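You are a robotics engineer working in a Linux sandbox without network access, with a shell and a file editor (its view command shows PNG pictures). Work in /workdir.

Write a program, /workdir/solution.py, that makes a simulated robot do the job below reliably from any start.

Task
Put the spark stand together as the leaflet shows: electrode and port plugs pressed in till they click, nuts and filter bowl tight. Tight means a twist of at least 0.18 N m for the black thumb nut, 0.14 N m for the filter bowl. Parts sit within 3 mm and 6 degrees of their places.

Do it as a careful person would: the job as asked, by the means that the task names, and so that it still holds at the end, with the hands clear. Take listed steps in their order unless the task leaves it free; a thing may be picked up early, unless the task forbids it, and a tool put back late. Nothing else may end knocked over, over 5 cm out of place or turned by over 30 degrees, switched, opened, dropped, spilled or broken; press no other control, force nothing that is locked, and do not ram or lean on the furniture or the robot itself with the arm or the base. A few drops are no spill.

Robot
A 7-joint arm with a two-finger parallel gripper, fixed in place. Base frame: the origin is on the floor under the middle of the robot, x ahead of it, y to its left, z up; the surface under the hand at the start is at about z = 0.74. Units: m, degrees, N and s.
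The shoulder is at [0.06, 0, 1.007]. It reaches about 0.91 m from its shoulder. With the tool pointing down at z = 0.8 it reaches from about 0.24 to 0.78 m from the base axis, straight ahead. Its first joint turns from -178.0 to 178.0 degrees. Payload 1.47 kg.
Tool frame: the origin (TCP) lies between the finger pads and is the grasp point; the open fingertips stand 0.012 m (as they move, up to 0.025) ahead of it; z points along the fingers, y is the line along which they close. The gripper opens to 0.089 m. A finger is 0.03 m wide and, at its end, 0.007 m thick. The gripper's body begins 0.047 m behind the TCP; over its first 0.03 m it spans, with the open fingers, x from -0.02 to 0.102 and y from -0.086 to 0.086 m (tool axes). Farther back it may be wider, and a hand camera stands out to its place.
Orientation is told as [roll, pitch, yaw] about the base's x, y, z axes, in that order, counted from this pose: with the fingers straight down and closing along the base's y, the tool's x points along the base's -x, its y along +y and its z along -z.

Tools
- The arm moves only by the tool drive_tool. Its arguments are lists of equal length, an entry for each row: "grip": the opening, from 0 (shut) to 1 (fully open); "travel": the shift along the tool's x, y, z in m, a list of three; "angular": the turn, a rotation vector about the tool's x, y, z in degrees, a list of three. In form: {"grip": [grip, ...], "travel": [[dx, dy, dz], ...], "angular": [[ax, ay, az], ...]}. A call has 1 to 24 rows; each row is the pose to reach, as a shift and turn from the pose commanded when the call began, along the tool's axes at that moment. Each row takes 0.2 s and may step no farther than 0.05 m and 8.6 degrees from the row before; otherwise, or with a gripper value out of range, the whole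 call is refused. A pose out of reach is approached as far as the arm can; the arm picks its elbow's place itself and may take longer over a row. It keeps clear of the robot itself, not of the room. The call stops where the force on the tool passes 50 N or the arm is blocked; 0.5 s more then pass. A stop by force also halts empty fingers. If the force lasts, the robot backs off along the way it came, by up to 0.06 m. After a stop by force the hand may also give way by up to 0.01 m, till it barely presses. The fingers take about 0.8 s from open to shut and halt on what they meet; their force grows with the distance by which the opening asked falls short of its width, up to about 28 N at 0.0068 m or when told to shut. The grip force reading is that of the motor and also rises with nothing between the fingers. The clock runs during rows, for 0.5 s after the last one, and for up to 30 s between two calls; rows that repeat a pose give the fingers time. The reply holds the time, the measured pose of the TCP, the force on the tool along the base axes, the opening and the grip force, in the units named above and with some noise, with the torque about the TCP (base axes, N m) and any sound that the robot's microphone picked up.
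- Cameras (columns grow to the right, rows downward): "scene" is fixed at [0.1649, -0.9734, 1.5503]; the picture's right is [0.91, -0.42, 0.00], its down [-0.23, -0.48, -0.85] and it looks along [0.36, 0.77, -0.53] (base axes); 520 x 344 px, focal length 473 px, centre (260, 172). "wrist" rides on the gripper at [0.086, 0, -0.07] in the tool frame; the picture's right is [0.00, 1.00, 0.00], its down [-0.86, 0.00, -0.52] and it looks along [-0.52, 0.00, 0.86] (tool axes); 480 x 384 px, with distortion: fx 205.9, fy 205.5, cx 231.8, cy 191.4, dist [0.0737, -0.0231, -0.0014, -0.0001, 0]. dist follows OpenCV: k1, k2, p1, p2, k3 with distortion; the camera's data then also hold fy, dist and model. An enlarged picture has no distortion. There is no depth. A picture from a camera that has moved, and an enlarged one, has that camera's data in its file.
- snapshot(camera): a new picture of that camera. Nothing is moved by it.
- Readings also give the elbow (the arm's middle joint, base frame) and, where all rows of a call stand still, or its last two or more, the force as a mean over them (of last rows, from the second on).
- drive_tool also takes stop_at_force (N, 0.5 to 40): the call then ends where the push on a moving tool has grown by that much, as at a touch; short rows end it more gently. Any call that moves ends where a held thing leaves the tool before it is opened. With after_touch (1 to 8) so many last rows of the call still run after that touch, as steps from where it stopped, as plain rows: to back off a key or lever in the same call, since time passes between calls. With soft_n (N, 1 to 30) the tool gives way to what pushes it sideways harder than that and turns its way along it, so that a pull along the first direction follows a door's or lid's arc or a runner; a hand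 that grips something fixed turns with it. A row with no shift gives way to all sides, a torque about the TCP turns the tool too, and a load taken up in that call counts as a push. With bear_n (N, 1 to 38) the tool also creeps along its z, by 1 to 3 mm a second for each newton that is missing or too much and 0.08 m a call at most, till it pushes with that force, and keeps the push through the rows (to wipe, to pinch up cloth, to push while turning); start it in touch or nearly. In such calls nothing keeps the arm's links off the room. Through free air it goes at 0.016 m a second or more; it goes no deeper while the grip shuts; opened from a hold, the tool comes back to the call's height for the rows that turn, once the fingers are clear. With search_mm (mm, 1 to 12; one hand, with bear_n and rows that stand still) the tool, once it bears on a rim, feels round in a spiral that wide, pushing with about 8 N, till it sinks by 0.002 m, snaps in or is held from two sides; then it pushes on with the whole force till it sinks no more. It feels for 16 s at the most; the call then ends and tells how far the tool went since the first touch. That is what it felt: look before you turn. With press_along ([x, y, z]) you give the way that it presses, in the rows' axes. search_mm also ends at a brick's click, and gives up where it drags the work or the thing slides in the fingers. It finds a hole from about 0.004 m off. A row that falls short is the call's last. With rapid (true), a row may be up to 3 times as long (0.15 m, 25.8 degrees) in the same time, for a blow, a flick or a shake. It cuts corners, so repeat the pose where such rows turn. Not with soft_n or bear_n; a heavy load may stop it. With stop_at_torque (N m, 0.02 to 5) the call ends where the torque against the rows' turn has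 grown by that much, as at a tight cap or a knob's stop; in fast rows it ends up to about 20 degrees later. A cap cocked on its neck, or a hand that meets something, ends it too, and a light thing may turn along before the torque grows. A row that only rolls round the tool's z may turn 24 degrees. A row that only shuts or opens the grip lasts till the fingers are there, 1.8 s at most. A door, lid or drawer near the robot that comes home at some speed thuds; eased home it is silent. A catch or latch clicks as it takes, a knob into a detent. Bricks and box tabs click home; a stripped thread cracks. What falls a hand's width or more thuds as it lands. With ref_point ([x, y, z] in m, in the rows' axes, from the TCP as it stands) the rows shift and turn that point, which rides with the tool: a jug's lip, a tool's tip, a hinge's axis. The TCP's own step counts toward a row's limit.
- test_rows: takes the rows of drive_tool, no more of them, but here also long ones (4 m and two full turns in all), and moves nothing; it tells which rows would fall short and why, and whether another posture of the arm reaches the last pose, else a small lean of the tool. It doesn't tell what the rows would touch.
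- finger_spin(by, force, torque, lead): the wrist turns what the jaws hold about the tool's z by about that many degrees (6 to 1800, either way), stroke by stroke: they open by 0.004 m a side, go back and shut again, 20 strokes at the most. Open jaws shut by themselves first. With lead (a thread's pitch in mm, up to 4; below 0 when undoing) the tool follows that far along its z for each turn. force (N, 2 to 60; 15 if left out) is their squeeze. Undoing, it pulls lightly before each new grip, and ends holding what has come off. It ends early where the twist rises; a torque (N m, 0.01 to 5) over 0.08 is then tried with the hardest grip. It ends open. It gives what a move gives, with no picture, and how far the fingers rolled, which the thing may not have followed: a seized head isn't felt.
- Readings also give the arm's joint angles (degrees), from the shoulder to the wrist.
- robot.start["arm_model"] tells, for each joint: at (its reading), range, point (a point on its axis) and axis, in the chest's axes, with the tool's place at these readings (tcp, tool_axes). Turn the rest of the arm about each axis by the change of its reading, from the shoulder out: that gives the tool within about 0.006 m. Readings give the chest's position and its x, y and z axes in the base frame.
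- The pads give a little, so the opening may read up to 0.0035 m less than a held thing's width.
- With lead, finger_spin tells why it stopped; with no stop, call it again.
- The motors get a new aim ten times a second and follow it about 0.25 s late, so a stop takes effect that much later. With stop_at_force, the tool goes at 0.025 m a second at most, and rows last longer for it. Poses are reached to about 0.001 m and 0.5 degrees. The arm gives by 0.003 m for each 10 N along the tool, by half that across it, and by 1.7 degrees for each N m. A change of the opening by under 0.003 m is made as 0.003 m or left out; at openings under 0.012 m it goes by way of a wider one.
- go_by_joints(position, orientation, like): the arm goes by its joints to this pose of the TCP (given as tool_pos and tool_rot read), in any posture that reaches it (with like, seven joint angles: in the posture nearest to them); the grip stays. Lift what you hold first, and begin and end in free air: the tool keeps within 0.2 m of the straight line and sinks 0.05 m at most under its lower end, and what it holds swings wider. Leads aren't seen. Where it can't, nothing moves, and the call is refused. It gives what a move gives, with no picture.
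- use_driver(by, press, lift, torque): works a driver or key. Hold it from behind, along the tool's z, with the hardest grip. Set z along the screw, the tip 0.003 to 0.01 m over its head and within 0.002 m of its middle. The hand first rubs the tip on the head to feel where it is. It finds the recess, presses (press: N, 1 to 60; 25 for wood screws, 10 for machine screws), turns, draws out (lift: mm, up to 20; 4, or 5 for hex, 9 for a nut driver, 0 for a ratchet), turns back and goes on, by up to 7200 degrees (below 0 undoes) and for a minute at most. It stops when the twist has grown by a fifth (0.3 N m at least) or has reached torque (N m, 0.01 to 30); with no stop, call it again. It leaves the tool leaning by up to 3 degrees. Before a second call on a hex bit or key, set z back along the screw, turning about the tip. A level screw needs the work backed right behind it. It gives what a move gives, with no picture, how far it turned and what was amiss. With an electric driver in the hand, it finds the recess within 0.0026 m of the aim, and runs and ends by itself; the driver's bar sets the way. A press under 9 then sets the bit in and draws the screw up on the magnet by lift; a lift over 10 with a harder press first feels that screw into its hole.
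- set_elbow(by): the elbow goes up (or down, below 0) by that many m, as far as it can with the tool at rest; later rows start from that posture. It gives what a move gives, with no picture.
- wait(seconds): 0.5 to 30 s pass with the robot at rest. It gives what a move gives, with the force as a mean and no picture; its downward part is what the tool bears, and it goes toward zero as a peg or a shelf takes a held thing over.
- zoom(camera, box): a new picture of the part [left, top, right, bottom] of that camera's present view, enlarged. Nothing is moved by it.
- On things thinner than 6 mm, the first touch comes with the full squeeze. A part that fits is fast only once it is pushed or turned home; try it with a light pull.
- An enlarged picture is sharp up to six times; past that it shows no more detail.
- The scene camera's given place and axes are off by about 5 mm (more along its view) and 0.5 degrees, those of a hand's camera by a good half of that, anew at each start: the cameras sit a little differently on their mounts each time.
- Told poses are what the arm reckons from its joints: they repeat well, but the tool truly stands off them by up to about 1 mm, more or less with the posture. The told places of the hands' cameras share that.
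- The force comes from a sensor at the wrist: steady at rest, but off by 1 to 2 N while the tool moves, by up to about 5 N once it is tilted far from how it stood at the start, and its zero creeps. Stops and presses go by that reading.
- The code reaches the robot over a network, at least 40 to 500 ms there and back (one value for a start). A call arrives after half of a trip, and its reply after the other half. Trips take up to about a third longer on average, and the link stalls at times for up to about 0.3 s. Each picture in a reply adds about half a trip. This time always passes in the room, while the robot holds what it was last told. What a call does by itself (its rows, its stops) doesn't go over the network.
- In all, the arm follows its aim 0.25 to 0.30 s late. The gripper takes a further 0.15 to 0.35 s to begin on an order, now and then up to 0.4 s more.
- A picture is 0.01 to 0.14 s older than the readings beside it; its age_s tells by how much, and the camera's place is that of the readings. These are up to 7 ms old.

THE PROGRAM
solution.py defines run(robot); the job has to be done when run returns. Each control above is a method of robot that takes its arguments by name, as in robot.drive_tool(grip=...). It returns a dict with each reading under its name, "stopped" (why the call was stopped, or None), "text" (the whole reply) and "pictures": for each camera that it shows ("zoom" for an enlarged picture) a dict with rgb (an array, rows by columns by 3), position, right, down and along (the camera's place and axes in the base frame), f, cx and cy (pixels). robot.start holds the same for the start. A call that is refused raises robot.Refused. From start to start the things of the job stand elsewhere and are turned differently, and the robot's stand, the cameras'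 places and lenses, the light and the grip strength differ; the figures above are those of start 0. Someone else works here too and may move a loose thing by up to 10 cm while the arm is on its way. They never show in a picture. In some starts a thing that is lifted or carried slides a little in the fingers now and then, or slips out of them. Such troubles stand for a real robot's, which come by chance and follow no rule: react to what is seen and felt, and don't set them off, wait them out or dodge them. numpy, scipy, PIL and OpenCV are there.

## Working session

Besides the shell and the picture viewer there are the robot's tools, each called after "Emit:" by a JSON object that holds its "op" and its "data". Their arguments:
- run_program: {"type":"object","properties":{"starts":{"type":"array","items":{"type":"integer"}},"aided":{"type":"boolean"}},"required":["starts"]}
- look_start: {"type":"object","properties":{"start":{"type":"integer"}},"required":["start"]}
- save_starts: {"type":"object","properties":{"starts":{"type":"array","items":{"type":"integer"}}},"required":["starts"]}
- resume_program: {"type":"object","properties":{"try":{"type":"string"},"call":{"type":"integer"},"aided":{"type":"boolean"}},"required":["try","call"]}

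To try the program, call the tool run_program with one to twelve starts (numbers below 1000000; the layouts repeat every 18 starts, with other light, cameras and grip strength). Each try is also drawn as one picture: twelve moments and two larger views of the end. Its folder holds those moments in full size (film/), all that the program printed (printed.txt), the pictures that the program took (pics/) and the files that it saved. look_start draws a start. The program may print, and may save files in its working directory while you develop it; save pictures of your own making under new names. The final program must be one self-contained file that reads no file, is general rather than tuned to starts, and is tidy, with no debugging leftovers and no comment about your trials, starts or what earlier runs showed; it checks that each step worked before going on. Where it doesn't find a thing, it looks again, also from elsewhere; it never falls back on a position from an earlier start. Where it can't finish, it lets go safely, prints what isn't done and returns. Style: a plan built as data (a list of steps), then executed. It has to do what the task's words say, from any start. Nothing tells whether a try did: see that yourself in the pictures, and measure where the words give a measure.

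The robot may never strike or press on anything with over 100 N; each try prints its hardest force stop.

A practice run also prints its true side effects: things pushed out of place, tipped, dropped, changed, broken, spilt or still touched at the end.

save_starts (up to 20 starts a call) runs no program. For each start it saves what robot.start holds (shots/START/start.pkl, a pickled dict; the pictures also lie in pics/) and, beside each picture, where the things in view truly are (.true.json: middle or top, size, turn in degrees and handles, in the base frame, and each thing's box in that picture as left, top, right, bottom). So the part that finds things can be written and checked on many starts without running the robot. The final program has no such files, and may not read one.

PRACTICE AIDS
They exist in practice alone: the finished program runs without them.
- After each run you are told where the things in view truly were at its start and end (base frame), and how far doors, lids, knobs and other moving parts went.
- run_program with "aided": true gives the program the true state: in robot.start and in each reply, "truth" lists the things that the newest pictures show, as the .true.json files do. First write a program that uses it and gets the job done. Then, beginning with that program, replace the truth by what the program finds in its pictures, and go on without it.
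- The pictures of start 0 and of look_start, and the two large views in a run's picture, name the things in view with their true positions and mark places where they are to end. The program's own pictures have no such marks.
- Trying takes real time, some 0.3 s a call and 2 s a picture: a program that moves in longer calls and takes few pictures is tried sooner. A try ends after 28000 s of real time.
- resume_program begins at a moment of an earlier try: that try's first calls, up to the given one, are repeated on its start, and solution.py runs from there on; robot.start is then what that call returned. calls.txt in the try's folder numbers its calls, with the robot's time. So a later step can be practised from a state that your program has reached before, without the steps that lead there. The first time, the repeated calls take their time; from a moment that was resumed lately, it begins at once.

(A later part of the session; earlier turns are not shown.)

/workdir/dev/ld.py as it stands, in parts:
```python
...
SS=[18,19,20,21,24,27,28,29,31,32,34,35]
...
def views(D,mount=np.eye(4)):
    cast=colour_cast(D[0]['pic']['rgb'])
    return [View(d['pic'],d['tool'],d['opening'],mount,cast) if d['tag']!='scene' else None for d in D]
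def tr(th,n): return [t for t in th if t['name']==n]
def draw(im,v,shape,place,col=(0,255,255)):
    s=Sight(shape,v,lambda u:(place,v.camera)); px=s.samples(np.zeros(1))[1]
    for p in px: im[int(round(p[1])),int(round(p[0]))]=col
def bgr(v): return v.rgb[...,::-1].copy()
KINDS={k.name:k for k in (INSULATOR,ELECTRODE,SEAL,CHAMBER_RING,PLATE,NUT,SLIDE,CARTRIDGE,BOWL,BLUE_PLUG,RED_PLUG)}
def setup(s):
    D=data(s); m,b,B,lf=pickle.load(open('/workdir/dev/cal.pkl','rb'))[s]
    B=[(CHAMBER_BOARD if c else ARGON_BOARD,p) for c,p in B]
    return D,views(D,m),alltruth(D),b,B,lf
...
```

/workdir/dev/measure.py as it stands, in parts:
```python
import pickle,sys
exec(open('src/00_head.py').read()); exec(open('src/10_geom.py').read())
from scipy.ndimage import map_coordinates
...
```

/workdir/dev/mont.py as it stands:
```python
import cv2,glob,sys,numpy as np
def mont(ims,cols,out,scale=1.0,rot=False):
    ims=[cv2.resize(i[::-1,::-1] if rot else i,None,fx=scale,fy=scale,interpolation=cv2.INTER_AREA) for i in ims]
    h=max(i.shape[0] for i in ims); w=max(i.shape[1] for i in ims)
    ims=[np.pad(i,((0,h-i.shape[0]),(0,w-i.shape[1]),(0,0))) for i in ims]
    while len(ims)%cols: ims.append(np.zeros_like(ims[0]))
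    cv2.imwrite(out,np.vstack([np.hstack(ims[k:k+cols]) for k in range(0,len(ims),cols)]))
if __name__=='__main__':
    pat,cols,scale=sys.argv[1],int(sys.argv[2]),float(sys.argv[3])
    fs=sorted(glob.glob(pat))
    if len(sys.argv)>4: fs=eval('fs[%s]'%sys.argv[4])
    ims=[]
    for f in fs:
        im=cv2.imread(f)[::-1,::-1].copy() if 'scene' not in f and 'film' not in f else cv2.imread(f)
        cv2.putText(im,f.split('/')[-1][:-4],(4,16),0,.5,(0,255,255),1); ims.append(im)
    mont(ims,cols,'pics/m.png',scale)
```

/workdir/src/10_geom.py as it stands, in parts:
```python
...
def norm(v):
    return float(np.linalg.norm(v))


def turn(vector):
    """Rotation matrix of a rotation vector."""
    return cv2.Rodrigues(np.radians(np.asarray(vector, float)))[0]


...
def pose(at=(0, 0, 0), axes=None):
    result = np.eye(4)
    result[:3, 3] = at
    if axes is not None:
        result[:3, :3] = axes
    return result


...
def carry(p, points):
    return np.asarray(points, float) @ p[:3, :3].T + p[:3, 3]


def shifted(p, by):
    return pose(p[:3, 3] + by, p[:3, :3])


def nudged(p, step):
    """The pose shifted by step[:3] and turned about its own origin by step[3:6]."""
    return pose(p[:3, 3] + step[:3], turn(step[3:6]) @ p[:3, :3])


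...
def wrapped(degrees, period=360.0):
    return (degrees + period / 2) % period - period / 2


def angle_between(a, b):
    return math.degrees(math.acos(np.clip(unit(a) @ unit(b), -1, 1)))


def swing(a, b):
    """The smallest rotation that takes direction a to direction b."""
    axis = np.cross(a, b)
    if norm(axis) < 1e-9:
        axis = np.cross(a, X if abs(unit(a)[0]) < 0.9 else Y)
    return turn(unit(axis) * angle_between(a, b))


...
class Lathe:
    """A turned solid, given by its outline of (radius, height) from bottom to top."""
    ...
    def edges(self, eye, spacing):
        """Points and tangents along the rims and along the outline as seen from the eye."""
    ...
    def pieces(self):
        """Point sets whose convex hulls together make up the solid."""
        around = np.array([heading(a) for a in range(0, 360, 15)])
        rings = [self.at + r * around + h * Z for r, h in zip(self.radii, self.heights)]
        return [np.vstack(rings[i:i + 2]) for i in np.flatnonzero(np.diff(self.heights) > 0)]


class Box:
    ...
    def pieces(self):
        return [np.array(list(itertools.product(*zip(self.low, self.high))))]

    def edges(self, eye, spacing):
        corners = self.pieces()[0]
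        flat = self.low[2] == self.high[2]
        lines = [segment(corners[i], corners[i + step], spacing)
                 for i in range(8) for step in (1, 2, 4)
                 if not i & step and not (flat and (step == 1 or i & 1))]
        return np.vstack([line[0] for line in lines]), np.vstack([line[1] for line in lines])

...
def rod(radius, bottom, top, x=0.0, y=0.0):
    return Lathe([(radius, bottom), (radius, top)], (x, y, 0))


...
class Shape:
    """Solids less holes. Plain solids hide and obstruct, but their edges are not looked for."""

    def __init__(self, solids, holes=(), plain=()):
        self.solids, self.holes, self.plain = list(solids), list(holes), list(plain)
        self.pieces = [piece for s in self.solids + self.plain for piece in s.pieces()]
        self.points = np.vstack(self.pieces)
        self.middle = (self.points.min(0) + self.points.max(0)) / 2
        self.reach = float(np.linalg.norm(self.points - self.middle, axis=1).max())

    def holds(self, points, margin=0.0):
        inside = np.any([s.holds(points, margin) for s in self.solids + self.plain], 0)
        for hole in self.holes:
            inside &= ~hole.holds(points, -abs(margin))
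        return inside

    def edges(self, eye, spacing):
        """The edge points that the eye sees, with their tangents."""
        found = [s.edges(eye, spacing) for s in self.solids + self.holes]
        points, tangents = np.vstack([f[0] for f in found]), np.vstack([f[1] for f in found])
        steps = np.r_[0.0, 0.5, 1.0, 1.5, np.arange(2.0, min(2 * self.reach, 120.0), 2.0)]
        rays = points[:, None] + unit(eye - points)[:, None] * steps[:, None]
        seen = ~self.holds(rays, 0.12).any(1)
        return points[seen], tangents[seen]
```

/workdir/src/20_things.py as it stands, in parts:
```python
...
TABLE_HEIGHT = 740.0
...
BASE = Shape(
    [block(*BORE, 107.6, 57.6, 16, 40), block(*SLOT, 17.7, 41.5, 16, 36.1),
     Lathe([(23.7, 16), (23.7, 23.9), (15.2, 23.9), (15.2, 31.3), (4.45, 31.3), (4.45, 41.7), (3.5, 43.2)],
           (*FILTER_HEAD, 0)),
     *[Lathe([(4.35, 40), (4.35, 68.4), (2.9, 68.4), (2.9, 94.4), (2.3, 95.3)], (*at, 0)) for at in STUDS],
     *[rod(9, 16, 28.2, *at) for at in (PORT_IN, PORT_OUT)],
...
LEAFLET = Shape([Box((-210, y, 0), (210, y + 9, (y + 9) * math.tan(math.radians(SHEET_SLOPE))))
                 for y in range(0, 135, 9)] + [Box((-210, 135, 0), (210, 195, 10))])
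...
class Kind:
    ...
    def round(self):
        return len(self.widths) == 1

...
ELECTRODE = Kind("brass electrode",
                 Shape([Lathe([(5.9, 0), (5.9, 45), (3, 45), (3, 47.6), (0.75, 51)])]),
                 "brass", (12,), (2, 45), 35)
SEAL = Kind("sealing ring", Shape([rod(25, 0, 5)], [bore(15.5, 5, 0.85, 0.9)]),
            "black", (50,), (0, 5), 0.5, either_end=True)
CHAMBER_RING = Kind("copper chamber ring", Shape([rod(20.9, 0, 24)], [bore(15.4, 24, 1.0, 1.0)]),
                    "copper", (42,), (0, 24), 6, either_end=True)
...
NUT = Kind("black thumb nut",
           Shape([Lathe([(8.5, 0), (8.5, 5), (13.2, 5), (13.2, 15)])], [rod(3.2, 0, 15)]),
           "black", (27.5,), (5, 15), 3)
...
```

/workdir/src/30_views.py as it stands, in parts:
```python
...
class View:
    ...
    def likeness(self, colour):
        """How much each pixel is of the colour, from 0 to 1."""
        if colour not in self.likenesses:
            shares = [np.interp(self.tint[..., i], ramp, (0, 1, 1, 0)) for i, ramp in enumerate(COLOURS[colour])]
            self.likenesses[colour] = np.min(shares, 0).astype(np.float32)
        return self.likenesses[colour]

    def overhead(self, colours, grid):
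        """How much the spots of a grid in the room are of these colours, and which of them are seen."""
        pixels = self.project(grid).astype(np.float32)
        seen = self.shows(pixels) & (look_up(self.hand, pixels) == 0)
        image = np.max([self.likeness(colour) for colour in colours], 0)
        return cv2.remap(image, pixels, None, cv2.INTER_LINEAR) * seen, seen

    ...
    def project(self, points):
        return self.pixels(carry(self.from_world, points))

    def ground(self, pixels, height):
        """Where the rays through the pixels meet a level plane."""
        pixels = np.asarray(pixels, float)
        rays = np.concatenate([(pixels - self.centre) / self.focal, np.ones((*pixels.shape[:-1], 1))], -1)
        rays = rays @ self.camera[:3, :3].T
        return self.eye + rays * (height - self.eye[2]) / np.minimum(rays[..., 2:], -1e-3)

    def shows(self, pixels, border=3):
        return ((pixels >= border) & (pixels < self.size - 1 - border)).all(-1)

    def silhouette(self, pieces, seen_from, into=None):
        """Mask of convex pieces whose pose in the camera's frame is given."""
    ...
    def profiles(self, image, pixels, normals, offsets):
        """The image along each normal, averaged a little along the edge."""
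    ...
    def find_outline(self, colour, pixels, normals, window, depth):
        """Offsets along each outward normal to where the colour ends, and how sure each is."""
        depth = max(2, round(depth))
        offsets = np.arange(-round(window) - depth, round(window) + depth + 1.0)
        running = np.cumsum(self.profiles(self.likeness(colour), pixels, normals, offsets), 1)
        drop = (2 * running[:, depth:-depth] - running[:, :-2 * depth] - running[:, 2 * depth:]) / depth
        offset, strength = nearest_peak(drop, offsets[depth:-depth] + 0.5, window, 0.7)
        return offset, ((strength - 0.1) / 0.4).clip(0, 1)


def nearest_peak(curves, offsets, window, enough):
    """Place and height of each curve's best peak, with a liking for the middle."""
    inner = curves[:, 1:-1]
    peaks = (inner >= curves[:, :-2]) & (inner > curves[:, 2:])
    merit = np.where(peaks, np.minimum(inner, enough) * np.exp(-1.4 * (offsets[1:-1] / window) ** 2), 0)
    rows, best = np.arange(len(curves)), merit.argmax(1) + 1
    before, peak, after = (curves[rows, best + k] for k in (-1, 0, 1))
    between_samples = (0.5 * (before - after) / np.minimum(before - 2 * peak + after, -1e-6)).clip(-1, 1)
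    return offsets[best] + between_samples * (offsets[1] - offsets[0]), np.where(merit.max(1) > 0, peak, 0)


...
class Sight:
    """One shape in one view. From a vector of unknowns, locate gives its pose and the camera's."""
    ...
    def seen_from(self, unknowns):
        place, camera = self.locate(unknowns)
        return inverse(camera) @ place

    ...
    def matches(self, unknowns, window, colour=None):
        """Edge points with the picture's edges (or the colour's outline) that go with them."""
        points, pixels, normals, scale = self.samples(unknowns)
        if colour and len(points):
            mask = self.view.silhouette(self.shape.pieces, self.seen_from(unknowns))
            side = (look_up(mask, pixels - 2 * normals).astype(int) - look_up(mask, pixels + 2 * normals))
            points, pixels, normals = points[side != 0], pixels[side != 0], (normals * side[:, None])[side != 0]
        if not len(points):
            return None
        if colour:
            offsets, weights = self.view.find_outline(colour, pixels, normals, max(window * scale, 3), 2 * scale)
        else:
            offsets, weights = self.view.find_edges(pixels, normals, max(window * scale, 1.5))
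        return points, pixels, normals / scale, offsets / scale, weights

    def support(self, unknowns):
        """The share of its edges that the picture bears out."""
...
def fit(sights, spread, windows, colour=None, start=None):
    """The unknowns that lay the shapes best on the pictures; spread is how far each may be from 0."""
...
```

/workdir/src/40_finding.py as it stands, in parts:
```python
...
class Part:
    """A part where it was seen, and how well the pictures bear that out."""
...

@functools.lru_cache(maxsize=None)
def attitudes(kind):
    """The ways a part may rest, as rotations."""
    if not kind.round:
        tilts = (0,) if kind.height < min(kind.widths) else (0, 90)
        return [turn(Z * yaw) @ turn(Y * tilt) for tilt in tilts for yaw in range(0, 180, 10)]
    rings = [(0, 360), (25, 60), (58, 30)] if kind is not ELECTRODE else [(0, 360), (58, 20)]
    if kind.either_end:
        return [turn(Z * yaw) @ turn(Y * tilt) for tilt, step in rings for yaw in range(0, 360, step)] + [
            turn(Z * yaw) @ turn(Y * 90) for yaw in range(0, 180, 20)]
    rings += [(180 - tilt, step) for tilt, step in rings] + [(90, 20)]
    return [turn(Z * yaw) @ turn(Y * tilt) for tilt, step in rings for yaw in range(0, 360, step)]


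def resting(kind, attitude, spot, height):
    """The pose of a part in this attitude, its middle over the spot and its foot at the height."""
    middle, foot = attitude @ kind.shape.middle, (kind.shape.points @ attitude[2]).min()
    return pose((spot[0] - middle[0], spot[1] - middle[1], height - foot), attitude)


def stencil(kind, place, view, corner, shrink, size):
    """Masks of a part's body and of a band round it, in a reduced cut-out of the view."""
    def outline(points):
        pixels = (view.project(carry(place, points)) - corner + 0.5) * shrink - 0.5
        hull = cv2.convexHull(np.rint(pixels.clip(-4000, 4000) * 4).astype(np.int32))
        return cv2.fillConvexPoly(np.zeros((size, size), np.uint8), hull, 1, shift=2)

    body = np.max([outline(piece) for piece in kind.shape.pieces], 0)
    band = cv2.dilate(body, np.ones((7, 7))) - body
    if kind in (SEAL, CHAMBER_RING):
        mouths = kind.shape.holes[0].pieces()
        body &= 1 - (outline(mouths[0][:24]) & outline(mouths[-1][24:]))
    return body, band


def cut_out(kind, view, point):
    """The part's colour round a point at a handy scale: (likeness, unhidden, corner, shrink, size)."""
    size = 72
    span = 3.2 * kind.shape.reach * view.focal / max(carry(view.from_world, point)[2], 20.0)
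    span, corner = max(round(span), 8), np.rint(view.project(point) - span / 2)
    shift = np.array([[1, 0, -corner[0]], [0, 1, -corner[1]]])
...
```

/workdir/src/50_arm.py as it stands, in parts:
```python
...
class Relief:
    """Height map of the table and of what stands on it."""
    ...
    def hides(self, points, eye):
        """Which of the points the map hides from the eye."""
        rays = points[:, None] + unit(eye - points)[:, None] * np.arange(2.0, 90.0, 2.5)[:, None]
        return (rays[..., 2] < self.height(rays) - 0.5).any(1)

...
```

View /workdir/pics/m.png

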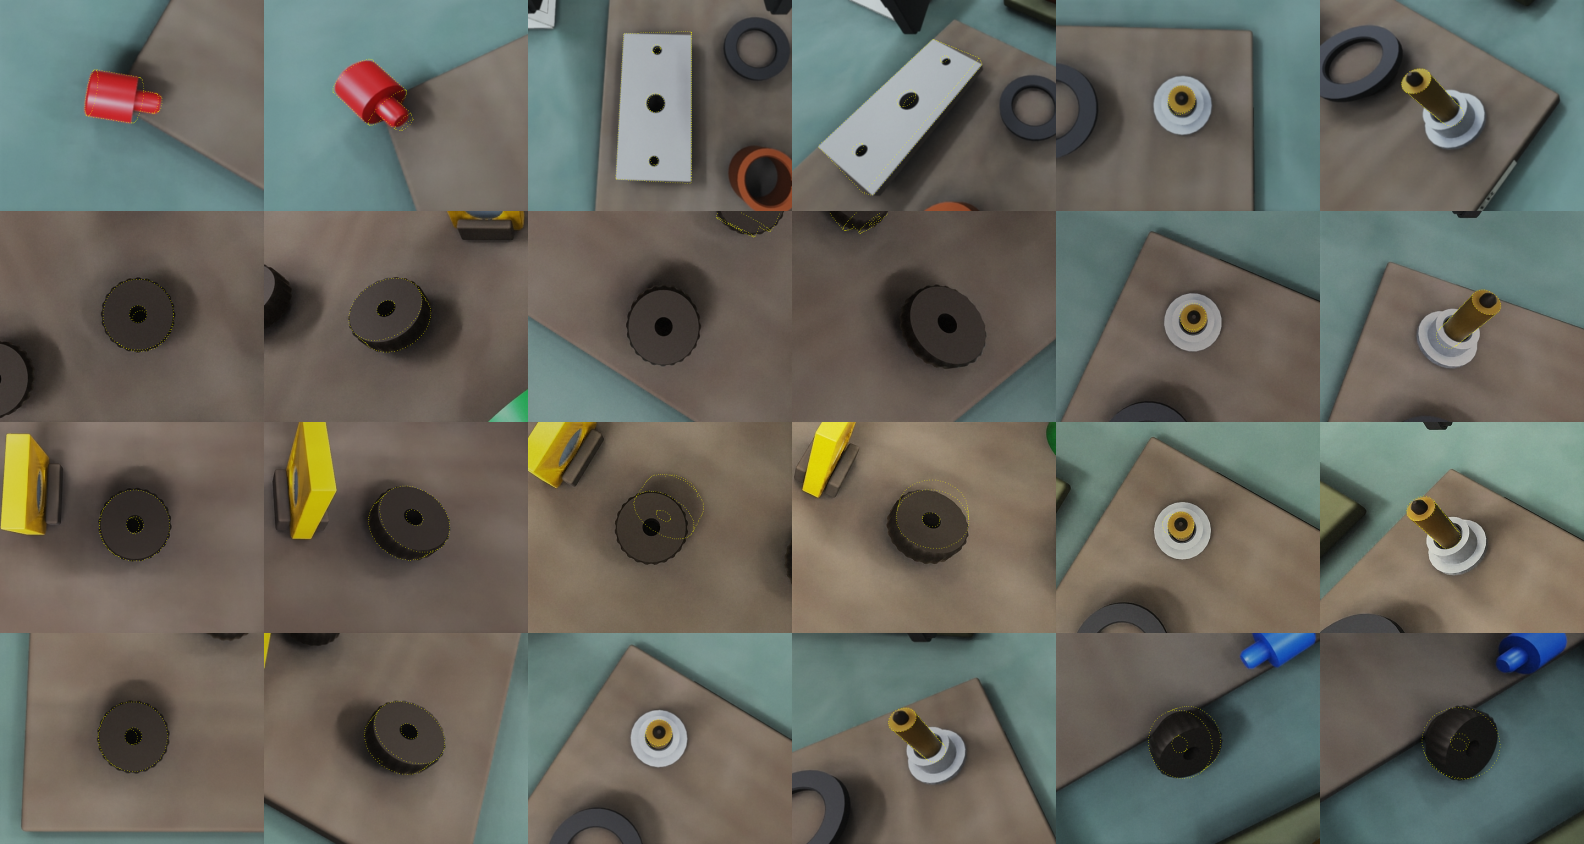

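```bash
cd /workdir; python3 - <<'E'
p='src/30_views.py'; s=open(p).read()
s=s.replace('''    def overhead(self''','''    @functools.cached_property
    def crisp(self):
        """How much each pixel is on a sharp edge, as those of shadows are not."""
        slopes = [cv2.Sobel(self.smooth, -1, *order) / 8 for order in ((1, 0), (0, 1))]
        steepness = np.sqrt((slopes[0] ** 2 + slopes[1] ** 2).sum(2))
        return ((steepness - cv2.GaussianBlur(steepness, (0, 0), 3) - 0.7) / 3).clip(0, 1)

    def overhead(self''')
a=s.index("        depth = max(2, round(depth))"); b=s.index("def nearest_peak")
s=s[:a]+'''        depth = max(2, round(depth))
        offsets = np.arange(-round(window) - depth, round(window) + depth + 1.0)
        running = np.cumsum(self.profiles(self.likeness(colour), pixels, normals, offsets), 1) / depth
        inside, outside = (running[:, depth:-depth] - running[:, :-2 * depth],
                           running[:, 2 * depth:] - running[:, depth:-depth])
        crisp = self.profiles(self.crisp, pixels, normals, offsets[depth:-depth] + 0.5)
        offset, strength = nearest_peak((inside - 0.7 * outside) * (crisp + 0.1), offsets[depth:-depth] + 0.5,
                                        window, 0.5)
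        return offset, ((strength - 0.05) / 0.3).clip(0, 1)


'''+s[b:]
s=s.replace("self.view.silhouette(self.shape.pieces, self.seen_from(unknowns))","self.view.silhouette(self.shape.painted, self.seen_from(unknowns))")
open(p,'w').write(s)

p='src/10_geom.py'; s=open(p).read()
s=s.replace('''    """Solids less holes. Plain solids hide and obstruct, but their edges are not looked for."""''','''    """Solids less holes; the first solid bears the colour. Plain solids have no edges to look for."""''')
s=s.replace('''        self.points = np.vstack(self.pieces)
''','''        self.painted = self.solids[0].pieces()
        self.points = np.vstack(self.pieces)
''')
open(p,'w').write(s)

p='src/20_things.py'; s=open(p).read()
s=s.replace("Shape([Lathe([(5.9, 0), (5.9, 45), (3, 45), (3, 47.6), (0.75, 51)])])","Shape([rod(5.9, 0, 45), Lathe([(3, 45), (3, 47.6), (0.75, 51)])])")
open(p,'w').write(s)

p='src/40_finding.py'; s=open(p).read()
a=s.index("@functools.lru_cache(maxsize=None)\ndef attitudes")
s=s[:a]+'''@functools.lru_cache(maxsize=None)
def attitudes(kind):
    """The ways a part may rest, as rotations."""
    if not kind.round:
        tilts = (0,) if kind.height < min(kind.widths) else (0, 90)
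        return [turn(Z * yaw) @ turn(Y * tilt) for tilt in tilts for yaw in range(0, 180, 10)]
    rings = [(0, 360), (28, 45), (58, 24), (90, 20)]
    if not kind.either_end:
        rings += [(122, 24)] if kind is ELECTRODE else [(122, 24), (152, 45), (180, 360)]
    return [turn(Z * yaw) @ turn(Y * tilt) for tilt, step in rings for yaw in range(0, 360, step)]


def resting(kind, attitude, spot, height):
    """The pose of a part in this attitude, its middle over the spot and its foot at the height."""
    middle, foot = attitude @ kind.shape.middle, (kind.shape.points @ attitude[2]).min()
    return pose((spot[0] - middle[0], spot[1] - middle[1], height - foot), attitude)


class Patch:
    """A reduced cut-out of a view round a point, for trying a part's outline on it."""

    SIZE, SLACK = 96, 14

    def __init__(self, kind, view, point):
        self.kind, self.view = kind, view
        span = max(8, round(4.2 * kind.shape.reach * view.focal / max(carry(view.from_world, point)[2], 20.0)))
        self.corner, self.shrink = np.rint(view.project(point) - span / 2), self.SIZE / span
        shift = np.c_[np.eye(2), -self.corner]
        free = np.float32(1 - view.hand)
        reach = 2 * round(0.9 / self.shrink) + 1
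        self.free, self.colour, self.crisp = (
            cv2.resize(cv2.warpAffine(image * free, shift, (span, span)), (self.SIZE, self.SIZE),
                       interpolation=cv2.INTER_AREA)
            for image in (free, view.likeness(kind.colour), cv2.dilate(view.crisp, np.ones((reach, reach)))))

    def masks(self, place):
        """Masks of the part's body, of a band round it and of its outline."""
        def hull(points):
            pixels = (self.view.project(carry(place, points)) - self.corner + 0.5) * self.shrink - 0.5
            corners = cv2.convexHull(np.rint(pixels.clip(-4000, 4000) * 4).astype(np.int32))
            return cv2.fillConvexPoly(np.zeros((self.SIZE, self.SIZE), np.uint8), corners, 1, shift=2)

        body = np.max([hull(piece) for piece in self.kind.shape.painted], 0)
        band = cv2.dilate(body, np.ones((7, 7))) - body
        if self.kind in (SEAL, CHAMBER_RING):
            mouths = self.kind.shape.holes[0].pieces()
            body &= 1 - (hull(mouths[0][:24]) & hull(mouths[-1][24:]))
        return body, band, body - cv2.erode(body, cv2.getStructuringElement(cv2.MORPH_CROSS, (3, 3)))

    def blend(self, inside, around, outline):
        """Rates a pose from 0 to 1. Shadows are dark too, so black may go on beyond the outline."""
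        spill = 0.4 if self.kind.colour == "black" else 1.0
        return np.sqrt(np.maximum(inside - spill * around, 0) * (0.15 + 0.85 * np.maximum(outline, 0)))

    def match(self, place):
        """How well the part's colour fills its outline and stops there."""
        return float(self.blend(*[(image * mask).sum() / max((self.free * mask).sum(), 0.6 * mask.sum(), 1)
                                  for image, mask in zip((self.colour, self.colour, self.crisp), self.masks(place))]))

    def best_shift(self, place):
        """The part, shifted on the level to where it matches best."""
        scores = self.blend(*[
            cv2.matchTemplate(np.pad(image, self.SLACK), np.float32(mask / max(mask.sum(), 1)), cv2.TM_CCORR)
            for image, mask in zip((self.colour, self.colour, self.crisp), self.masks(place))])
        _, score, _, at = cv2.minMaxLoc(scores)
        middle = carry(place, self.kind.shape.middle)
        pixel = self.view.project(middle) + (np.array(at) - self.SLACK) / self.shrink
        return Part(self.kind, shifted(place, self.view.ground(pixel, middle[2]) - middle), score)


def blobs(kind, view, count):
    """Pixels where a patch of the part's colour and of about its size shows."""
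    scale = view.focal / norm(view.ground(view.size / 2, TABLE_HEIGHT + 20) - view.eye)
    radius = scale * min(kind.shape.reach, max(kind.widths) / 2 + 4)
    shrink = min(1.0, 6 / radius)
    image = cv2.resize(view.likeness(kind.colour) * (1 - view.hand), None, fx=shrink, fy=shrink,
                       interpolation=cv2.INTER_AREA)
    radius *= shrink
    contrast = cv2.GaussianBlur(image, (0, 0), 0.55 * radius) - 0.7 * cv2.GaussianBlur(image, (0, 0), 1.5 * radius)
    rows, columns = np.nonzero((contrast > 0.08) & (contrast >= cv2.dilate(contrast, np.ones((7, 7)))))
    order = np.argsort(-contrast[rows, columns])[:count]
    return (np.c_[columns, rows][order] + 0.5) / shrink - 0.5


def guesses(kind, views, pixel, floor):
    """Unlike poses that explain a patch of colour in the first view; the others tell how far off it is."""
    view = views[0]
    height = min(float(floor.height(view.ground(pixel, TABLE_HEIGHT + 20))), TABLE_HEIGHT + 20)
    spot = view.ground(pixel, height + min(kind.height, *kind.widths) / 2 + 3)
    patch, rated, chosen = Patch(kind, view, spot), [], []
    for attitude in attitudes(kind):
        level = carry(resting(kind, attitude, spot, height), kind.shape.middle)[2]
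        rated.append(patch.best_shift(resting(kind, attitude, view.ground(pixel, level), height)))
    for part in sorted(rated, key=lambda part: -part.merit * (1.1 if part.tilt < 1 else 1)):
        if part.merit > 0.3 and all(attitude_gap(kind, part.place, other.place) > 35 for other in chosen):
            chosen.append(part)
    chosen = [part for part in chosen[:8 if kind is NUT else 4] if part.merit > 0.75 * chosen[0].merit]
    return [ranged(part, views) for part in chosen] if len(views) > 1 else chosen


def ranged(part, views):
    """The part, moved along the first view's ray to where the other views show it."""
    ray = views[0].eye - part.middle
    places = [shifted(part.place, ray / ray[2] * rise) for rise in np.arange(-16, 37, 2.5)]
    merits = np.zeros(len(places))
    for first in range(0, len(places), 8):
        middle = carry(places[min(first + 4, len(places) - 1)], part.kind.shape.middle)
        for patch in [Patch(part.kind, view, middle) for view in views[1:]]:
            merits[first:first + 8] += [patch.match(place) for place in places[first:first + 8]]
    return Part(part.kind, places[merits.argmax()], part.merit) if merits.max() > 0.2 else part


def attitude_gap(kind, a, b):
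    """The angle between two attitudes of a part, as far as they can be told apart."""
    gap = angle_between(a[:3, 2], b[:3, 2])
    if kind.either_end or not kind.round:
        gap = min(gap, 180 - gap)
    return gap if kind.round else max(gap, abs(wrapped(angle_between(a[:3, 0], b[:3, 0]), 180)))


def refined(part, views, cover=None, sway=10.0):
    """The part fitted to the pictures: first to the outline of its colour, then to its edges."""
    kind = part.kind
    centred, back = part.place @ pose(kind.shape.middle), pose(-kind.shape.middle)
    sights = [Sight(kind.shape, view, lambda u, view=view: (nudged(centred, u) @ back, view.camera), cover)
              for view in views]
    spread = (6, 6, 4 if len(views) > 1 else 1.5, sway, sway, 10)
    unknowns = fit(sights, spread, (4, 3, 2), kind.colour)
    unknowns = fit(sights, spread, (1.6, 1.1, 0.8, 0.6), start=unknowns)
    result = Part(kind, nudged(centred, unknowns) @ back)
    result.merit = float(np.mean([
        math.sqrt(Patch(kind, sight.view, result.middle).match(result.place) * sight.support(unknowns))
        for sight in sights]))
    return result


def best_fit(starts, views, cover=None):
    """The best of several guesses after fitting; one that stands flat is preferred."""
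    fitted = [refined(part, views, cover) for part in starts]
    for part in list(fitted):
        if min(part.tilt, 180 - part.tilt) < 17:
            flat = swing(part.place[:3, 2], Z * np.sign(part.place[2, 2])) @ part.place[:3, :3]
            place = pose(part.middle - flat @ part.kind.shape.middle, flat)
            fitted.append(refined(Part(part.kind, place), views, cover, sway=0.001))
    return max(fitted, key=lambda part: part.merit * (1.12 if part.tilt < 0.1 else 1), default=None)
'''
open(p,'w').write(s)
E
cat > dev/t2.py <<'E'
exec(open('/workdir/dev/ld.py').read())
import collections
R=collections.defaultdict(list); ims=[]
for s in SS:
    D,V,th,b,B,lf=setup(s); floor=Relief(B,740)
    for i,d in enumerate(D[:-1]):
        if d['tag'] in KINDS and D[i+1]['tag']==d['tag'] and np.allclose(d['P'],D[i+1]['P']) and (len(sys.argv)<2 or sys.argv[1] in d['tag']):
            k=KINDS[d['tag']]; t0=time.time(); vs=V[i:i+2]
            G=[g for px in blobs(k,vs[0],3) if norm(vs[0].ground(px,755)-d['P'])<30 for g in guesses(k,vs,px,floor)]; t1=time.time()
            p=best_fit(G,vs)
            T=min(tr(th,k.name),key=lambda t:norm(np.array(t['centre'])*1000-d['P']))
            if not p: print(s,k.name,'none'); continue
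            e=p.middle-d['P']; tl=p.tilt
            bad=norm(e)>4 or min(abs(tl-T['tilt']),abs(180-tl-T['tilt']) if k.either_end else 99)>4
            R[k.name].append((p.merit,t1-t0,time.time()-t1))
            if bad:
                print(s,k.name,e,'tilt %.0f/%d'%(tl,T['tilt']),'%.2f'%p.merit)
                for v in vs: im=bgr(v); draw(im,v,k.shape,p.place); ims.append(cv2.convertScaleAbs(im[72:312,120:360],alpha=1.6))
for k,r in R.items(): r=np.array(r); print(k,len(r),'min %.2f med %.2f t %.2f %.2f'%(r[:,0].min(),np.median(r[:,0]),*r[:,1:].mean(0)))
if ims: mont(ims[:18],6,'pics/m.png',1,rot=True)
E
python3 dev/t2.py
```

```text
18 red port plug [ 1.7 -4.4 -5.1] tilt 0/90 0.58
20 copper chamber ring [-0.3  3.6  1.1] tilt 0/24 0.45
27 window slide [ -0.8  -0.2 -14.5] tilt 0/0 0.57
27 black thumb nut [0.7 1.5 1.8] tilt 0/16 0.72
29 black thumb nut [-1.3  1.3  5.9] tilt 135/0 0.51
35 blue port plug [-1.2 -1.  -1.5] tilt 68/90 0.56
window slide 12 min 0.57 med 0.83 t 0.10 0.06
red port plug 10 min 0.58 med 0.82 t 0.20 0.11
filter bowl 12 min 0.64 med 0.81 t 0.21 0.18
black thumb nut 24 min 0.51 med 0.80 t 0.22 0.29
blue port plug 12 min 0.56 med 0.84 t 0.19 0.11
filter cartridge 12 min 0.66 med 0.74 t 0.12 0.06
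sealing ring 12 min 0.74 med 0.79 t 0.13 0.10
sample table plate 12 min 0.67 med 0.86 t 0.07 0.14
brass electrode 12 min 0.64 med 0.76 t 0.15 0.05
copper chamber ring 12 min 0.45 med 0.87 t 0.13 0.12
ceramic insulator 12 min 0.70 med 0.79 t 0.13 0.09
```

View /workdir/pics/m.png

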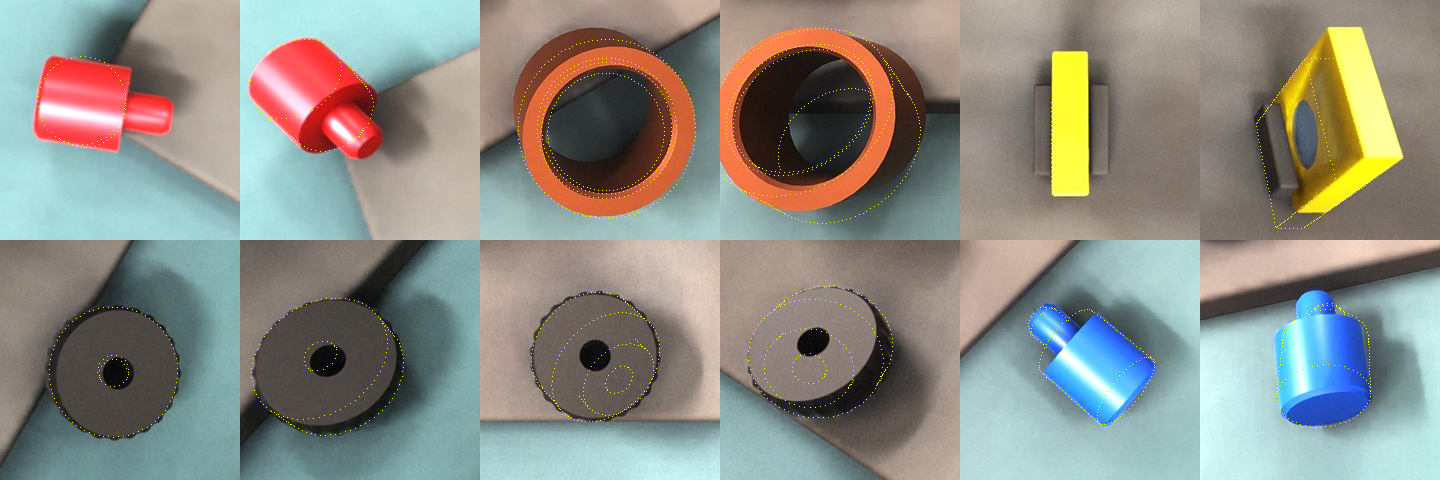

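```bash
cd /workdir; python3 - <<'E'
p='src/40_finding.py'; s=open(p).read()
s=s.replace("other.place) > 35 for","other.place) > 27 for").replace("chosen[:8 if kind is NUT else 4]","chosen[:6]")
s=s.replace("sway=10.0","sway=20.0").replace("(4, 3, 2), kind.colour","(5, 4, 3, 2), kind.colour")
s=s.replace("(1.12 if part.tilt < 0.1 else 1)","(1.07 if part.tilt < 0.1 else 1)")
s+='''

def find_near(kind, views, spot, within, floor, cover=None):
    """The best fit of a part near a spot that all the views show, or None."""
    starts = []
    for first, view in enumerate(views):
        for pixel in blobs(kind, view, 4):
            if norm(view.ground(pixel, spot[2]) - spot) < within:
                starts += guesses(kind, views[first:] + views[:first], pixel, floor)
    return best_fit(sorted(starts, key=lambda part: -part.merit)[:14], views, cover)
'''
open(p,'w').write(s)
p='dev/t2.py'; s=open(p).read()
a=s.index("            G=["); b=s.index("            T=min")
s=s[:a]+"            t1=time.time(); p=find_near(k,vs,d['P'],30,floor)\n"+s[b:]
open(p,'w').write(s)
E
python3 dev/t2.py &
cat > dev/t3.py <<'E'
exec(open('/workdir/dev/ld.py').read())
import collections
R=collections.defaultdict(list); F=collections.defaultdict(list)
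for s in SS:
    D,V,th,b,B,lf=setup(s); floor=Relief(B,740); t0=time.time()
    fixed=Relief([(BASE,b),(LEAFLET,lf)],740)
    for i,d in enumerate(D):
        if 'board' not in d['tag']: continue
        v=V[i]
        for k in KINDS.values():
            Ts=[t for t in tr(th,k.name) if v.shows(v.project(np.array(t['centre'])*1000),15)]; got=set()
            for px in blobs(k,v,8):
                if fixed.hides(v.ground(px,750)[None],v.eye)[0]: continue
                p=best_fit(guesses(k,[v],px,floor)[:3],[v])
                if not p: continue
                near=[(norm(np.array(t['centre'])*1000-p.middle),t['name'],j) for j,t in enumerate(th) if 'board' not in t['name']]; e,n,j=min(near)
                if n==k.name and e<15: R[k.name].append((p.merit,e,min(abs(p.tilt-th[j]['tilt']),abs(180-p.tilt-th[j]['tilt']) if k.either_end else 999))); got.add(j)
                else: F[k.name].append((round(p.merit,2),n[-9:] if e<25 else '-'))
            if len(got)<len(Ts): print('missed',s,k.name)
print(time.time()-t0)
for k,r in R.items(): r=np.array(r); print(k,len(r),np.round(np.sort(r[:,0])[[0,1,len(r)//2]],2).tolist(),'err',np.sort(r[:,1])[-2:],'tilt',np.sort(r[:,2])[-3:],sorted(F[k])[::-1][:4])
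E
python3 dev/t3.py; wait
```

```text
0.0006201267242431641
black thumb nut 10 [0.68, 0.73, 0.78] err [4.4 5.5] tilt [ 1. 16. 53.] [(0.64, '-'), (0.63, '-'), (0.6, 'ling ring'), (0.59, 'dow slide')]
window slide 5 [0.7, 0.74, 0.79] err [3.7 4.7] tilt [0.  0.  8.6] []
filter cartridge 5 [0.75, 0.78, 0.86] err [2.2 2.7] tilt [0. 0. 0.] [(0.69, 'insulator'), (0.63, '-'), (0.63, '-'), (0.63, '-')]
filter bowl 5 [0.78, 0.84, 0.85] err [2.8 5.6] tilt [0.7 1.3 7.9] []
blue port plug 5 [0.78, 0.79, 0.81] err [2.8 6. ] tilt [ 2.1  2.3 82. ] []
red port plug 5 [0.68, 0.76, 0.77] err [2.7 8. ] tilt [1.9 2.9 3.9] [(0.37, 'mber ring'), (0.37, 'mber ring'), (0.34, 'mber ring'), (0.34, 'mber ring')]
ceramic insulator 5 [0.68, 0.72, 0.73] err [2.1 5.6] tilt [0.5 1.4 4.2] [(0.6, 'electrode'), (0.56, 'electrode'), (0.49, 'cartridge'), (0.47, 'cartridge')]
brass electrode 5 [0.61, 0.62, 0.64] err [6.6 6.8] tilt [0. 0. 0.] [(0.5, 'dow slide'), (0.49, 'dow slide'), (0.46, 'dow slide'), (0.44, 'dow slide')]
sealing ring 9 [0.4, 0.45, 0.71] err [ 9.4 11.6] tilt [26.4 40.6 65.1] [(0.64, '-'), (0.61, '-'), (0.59, 'dow slide'), (0.59, '-')]
copper chamber ring 9 [0.8, 0.83, 0.83] err [4.7 4.7] tilt [0. 0. 0.] []
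sample table plate 5 [0.75, 0.75, 0.77] err [1.7 4.3] tilt [0. 0. 0.] [(0.43, 'insulator'), (0.42, 'lug stand'), (0.41, 'rode rest'), (0.41, 'lug stand')]
29 black thumb nut [ 1.  -0.9  1.5] tilt 24/0 0.57
31 copper chamber ring [-0.4  0.  -1.9] tilt 36/26 0.62
window slide 12 min 0.74 med 0.83 t 0.00 0.53
red port plug 10 min 0.75 med 0.85 t 0.00 0.95
filter bowl 12 min 0.65 med 0.81 t 0.00 1.29
black thumb nut 24 min 0.57 med 0.81 t 0.00 1.01
blue port plug 12 min 0.74 med 0.84 t 0.00 0.85
filter cartridge 12 min 0.67 med 0.75 t 0.00 0.62
sealing ring 12 min 0.74 med 0.79 t 0.00 1.32
sample table plate 12 min 0.67 med 0.86 t 0.00 0.49
brass electrode 12 min 0.64 med 0.76 t 0.00 0.65
copper chamber ring 12 min 0.62 med 0.87 t 0.00 1.05
ceramic insulator 12 min 0.70 med 0.79 t 0.00 0.98
```

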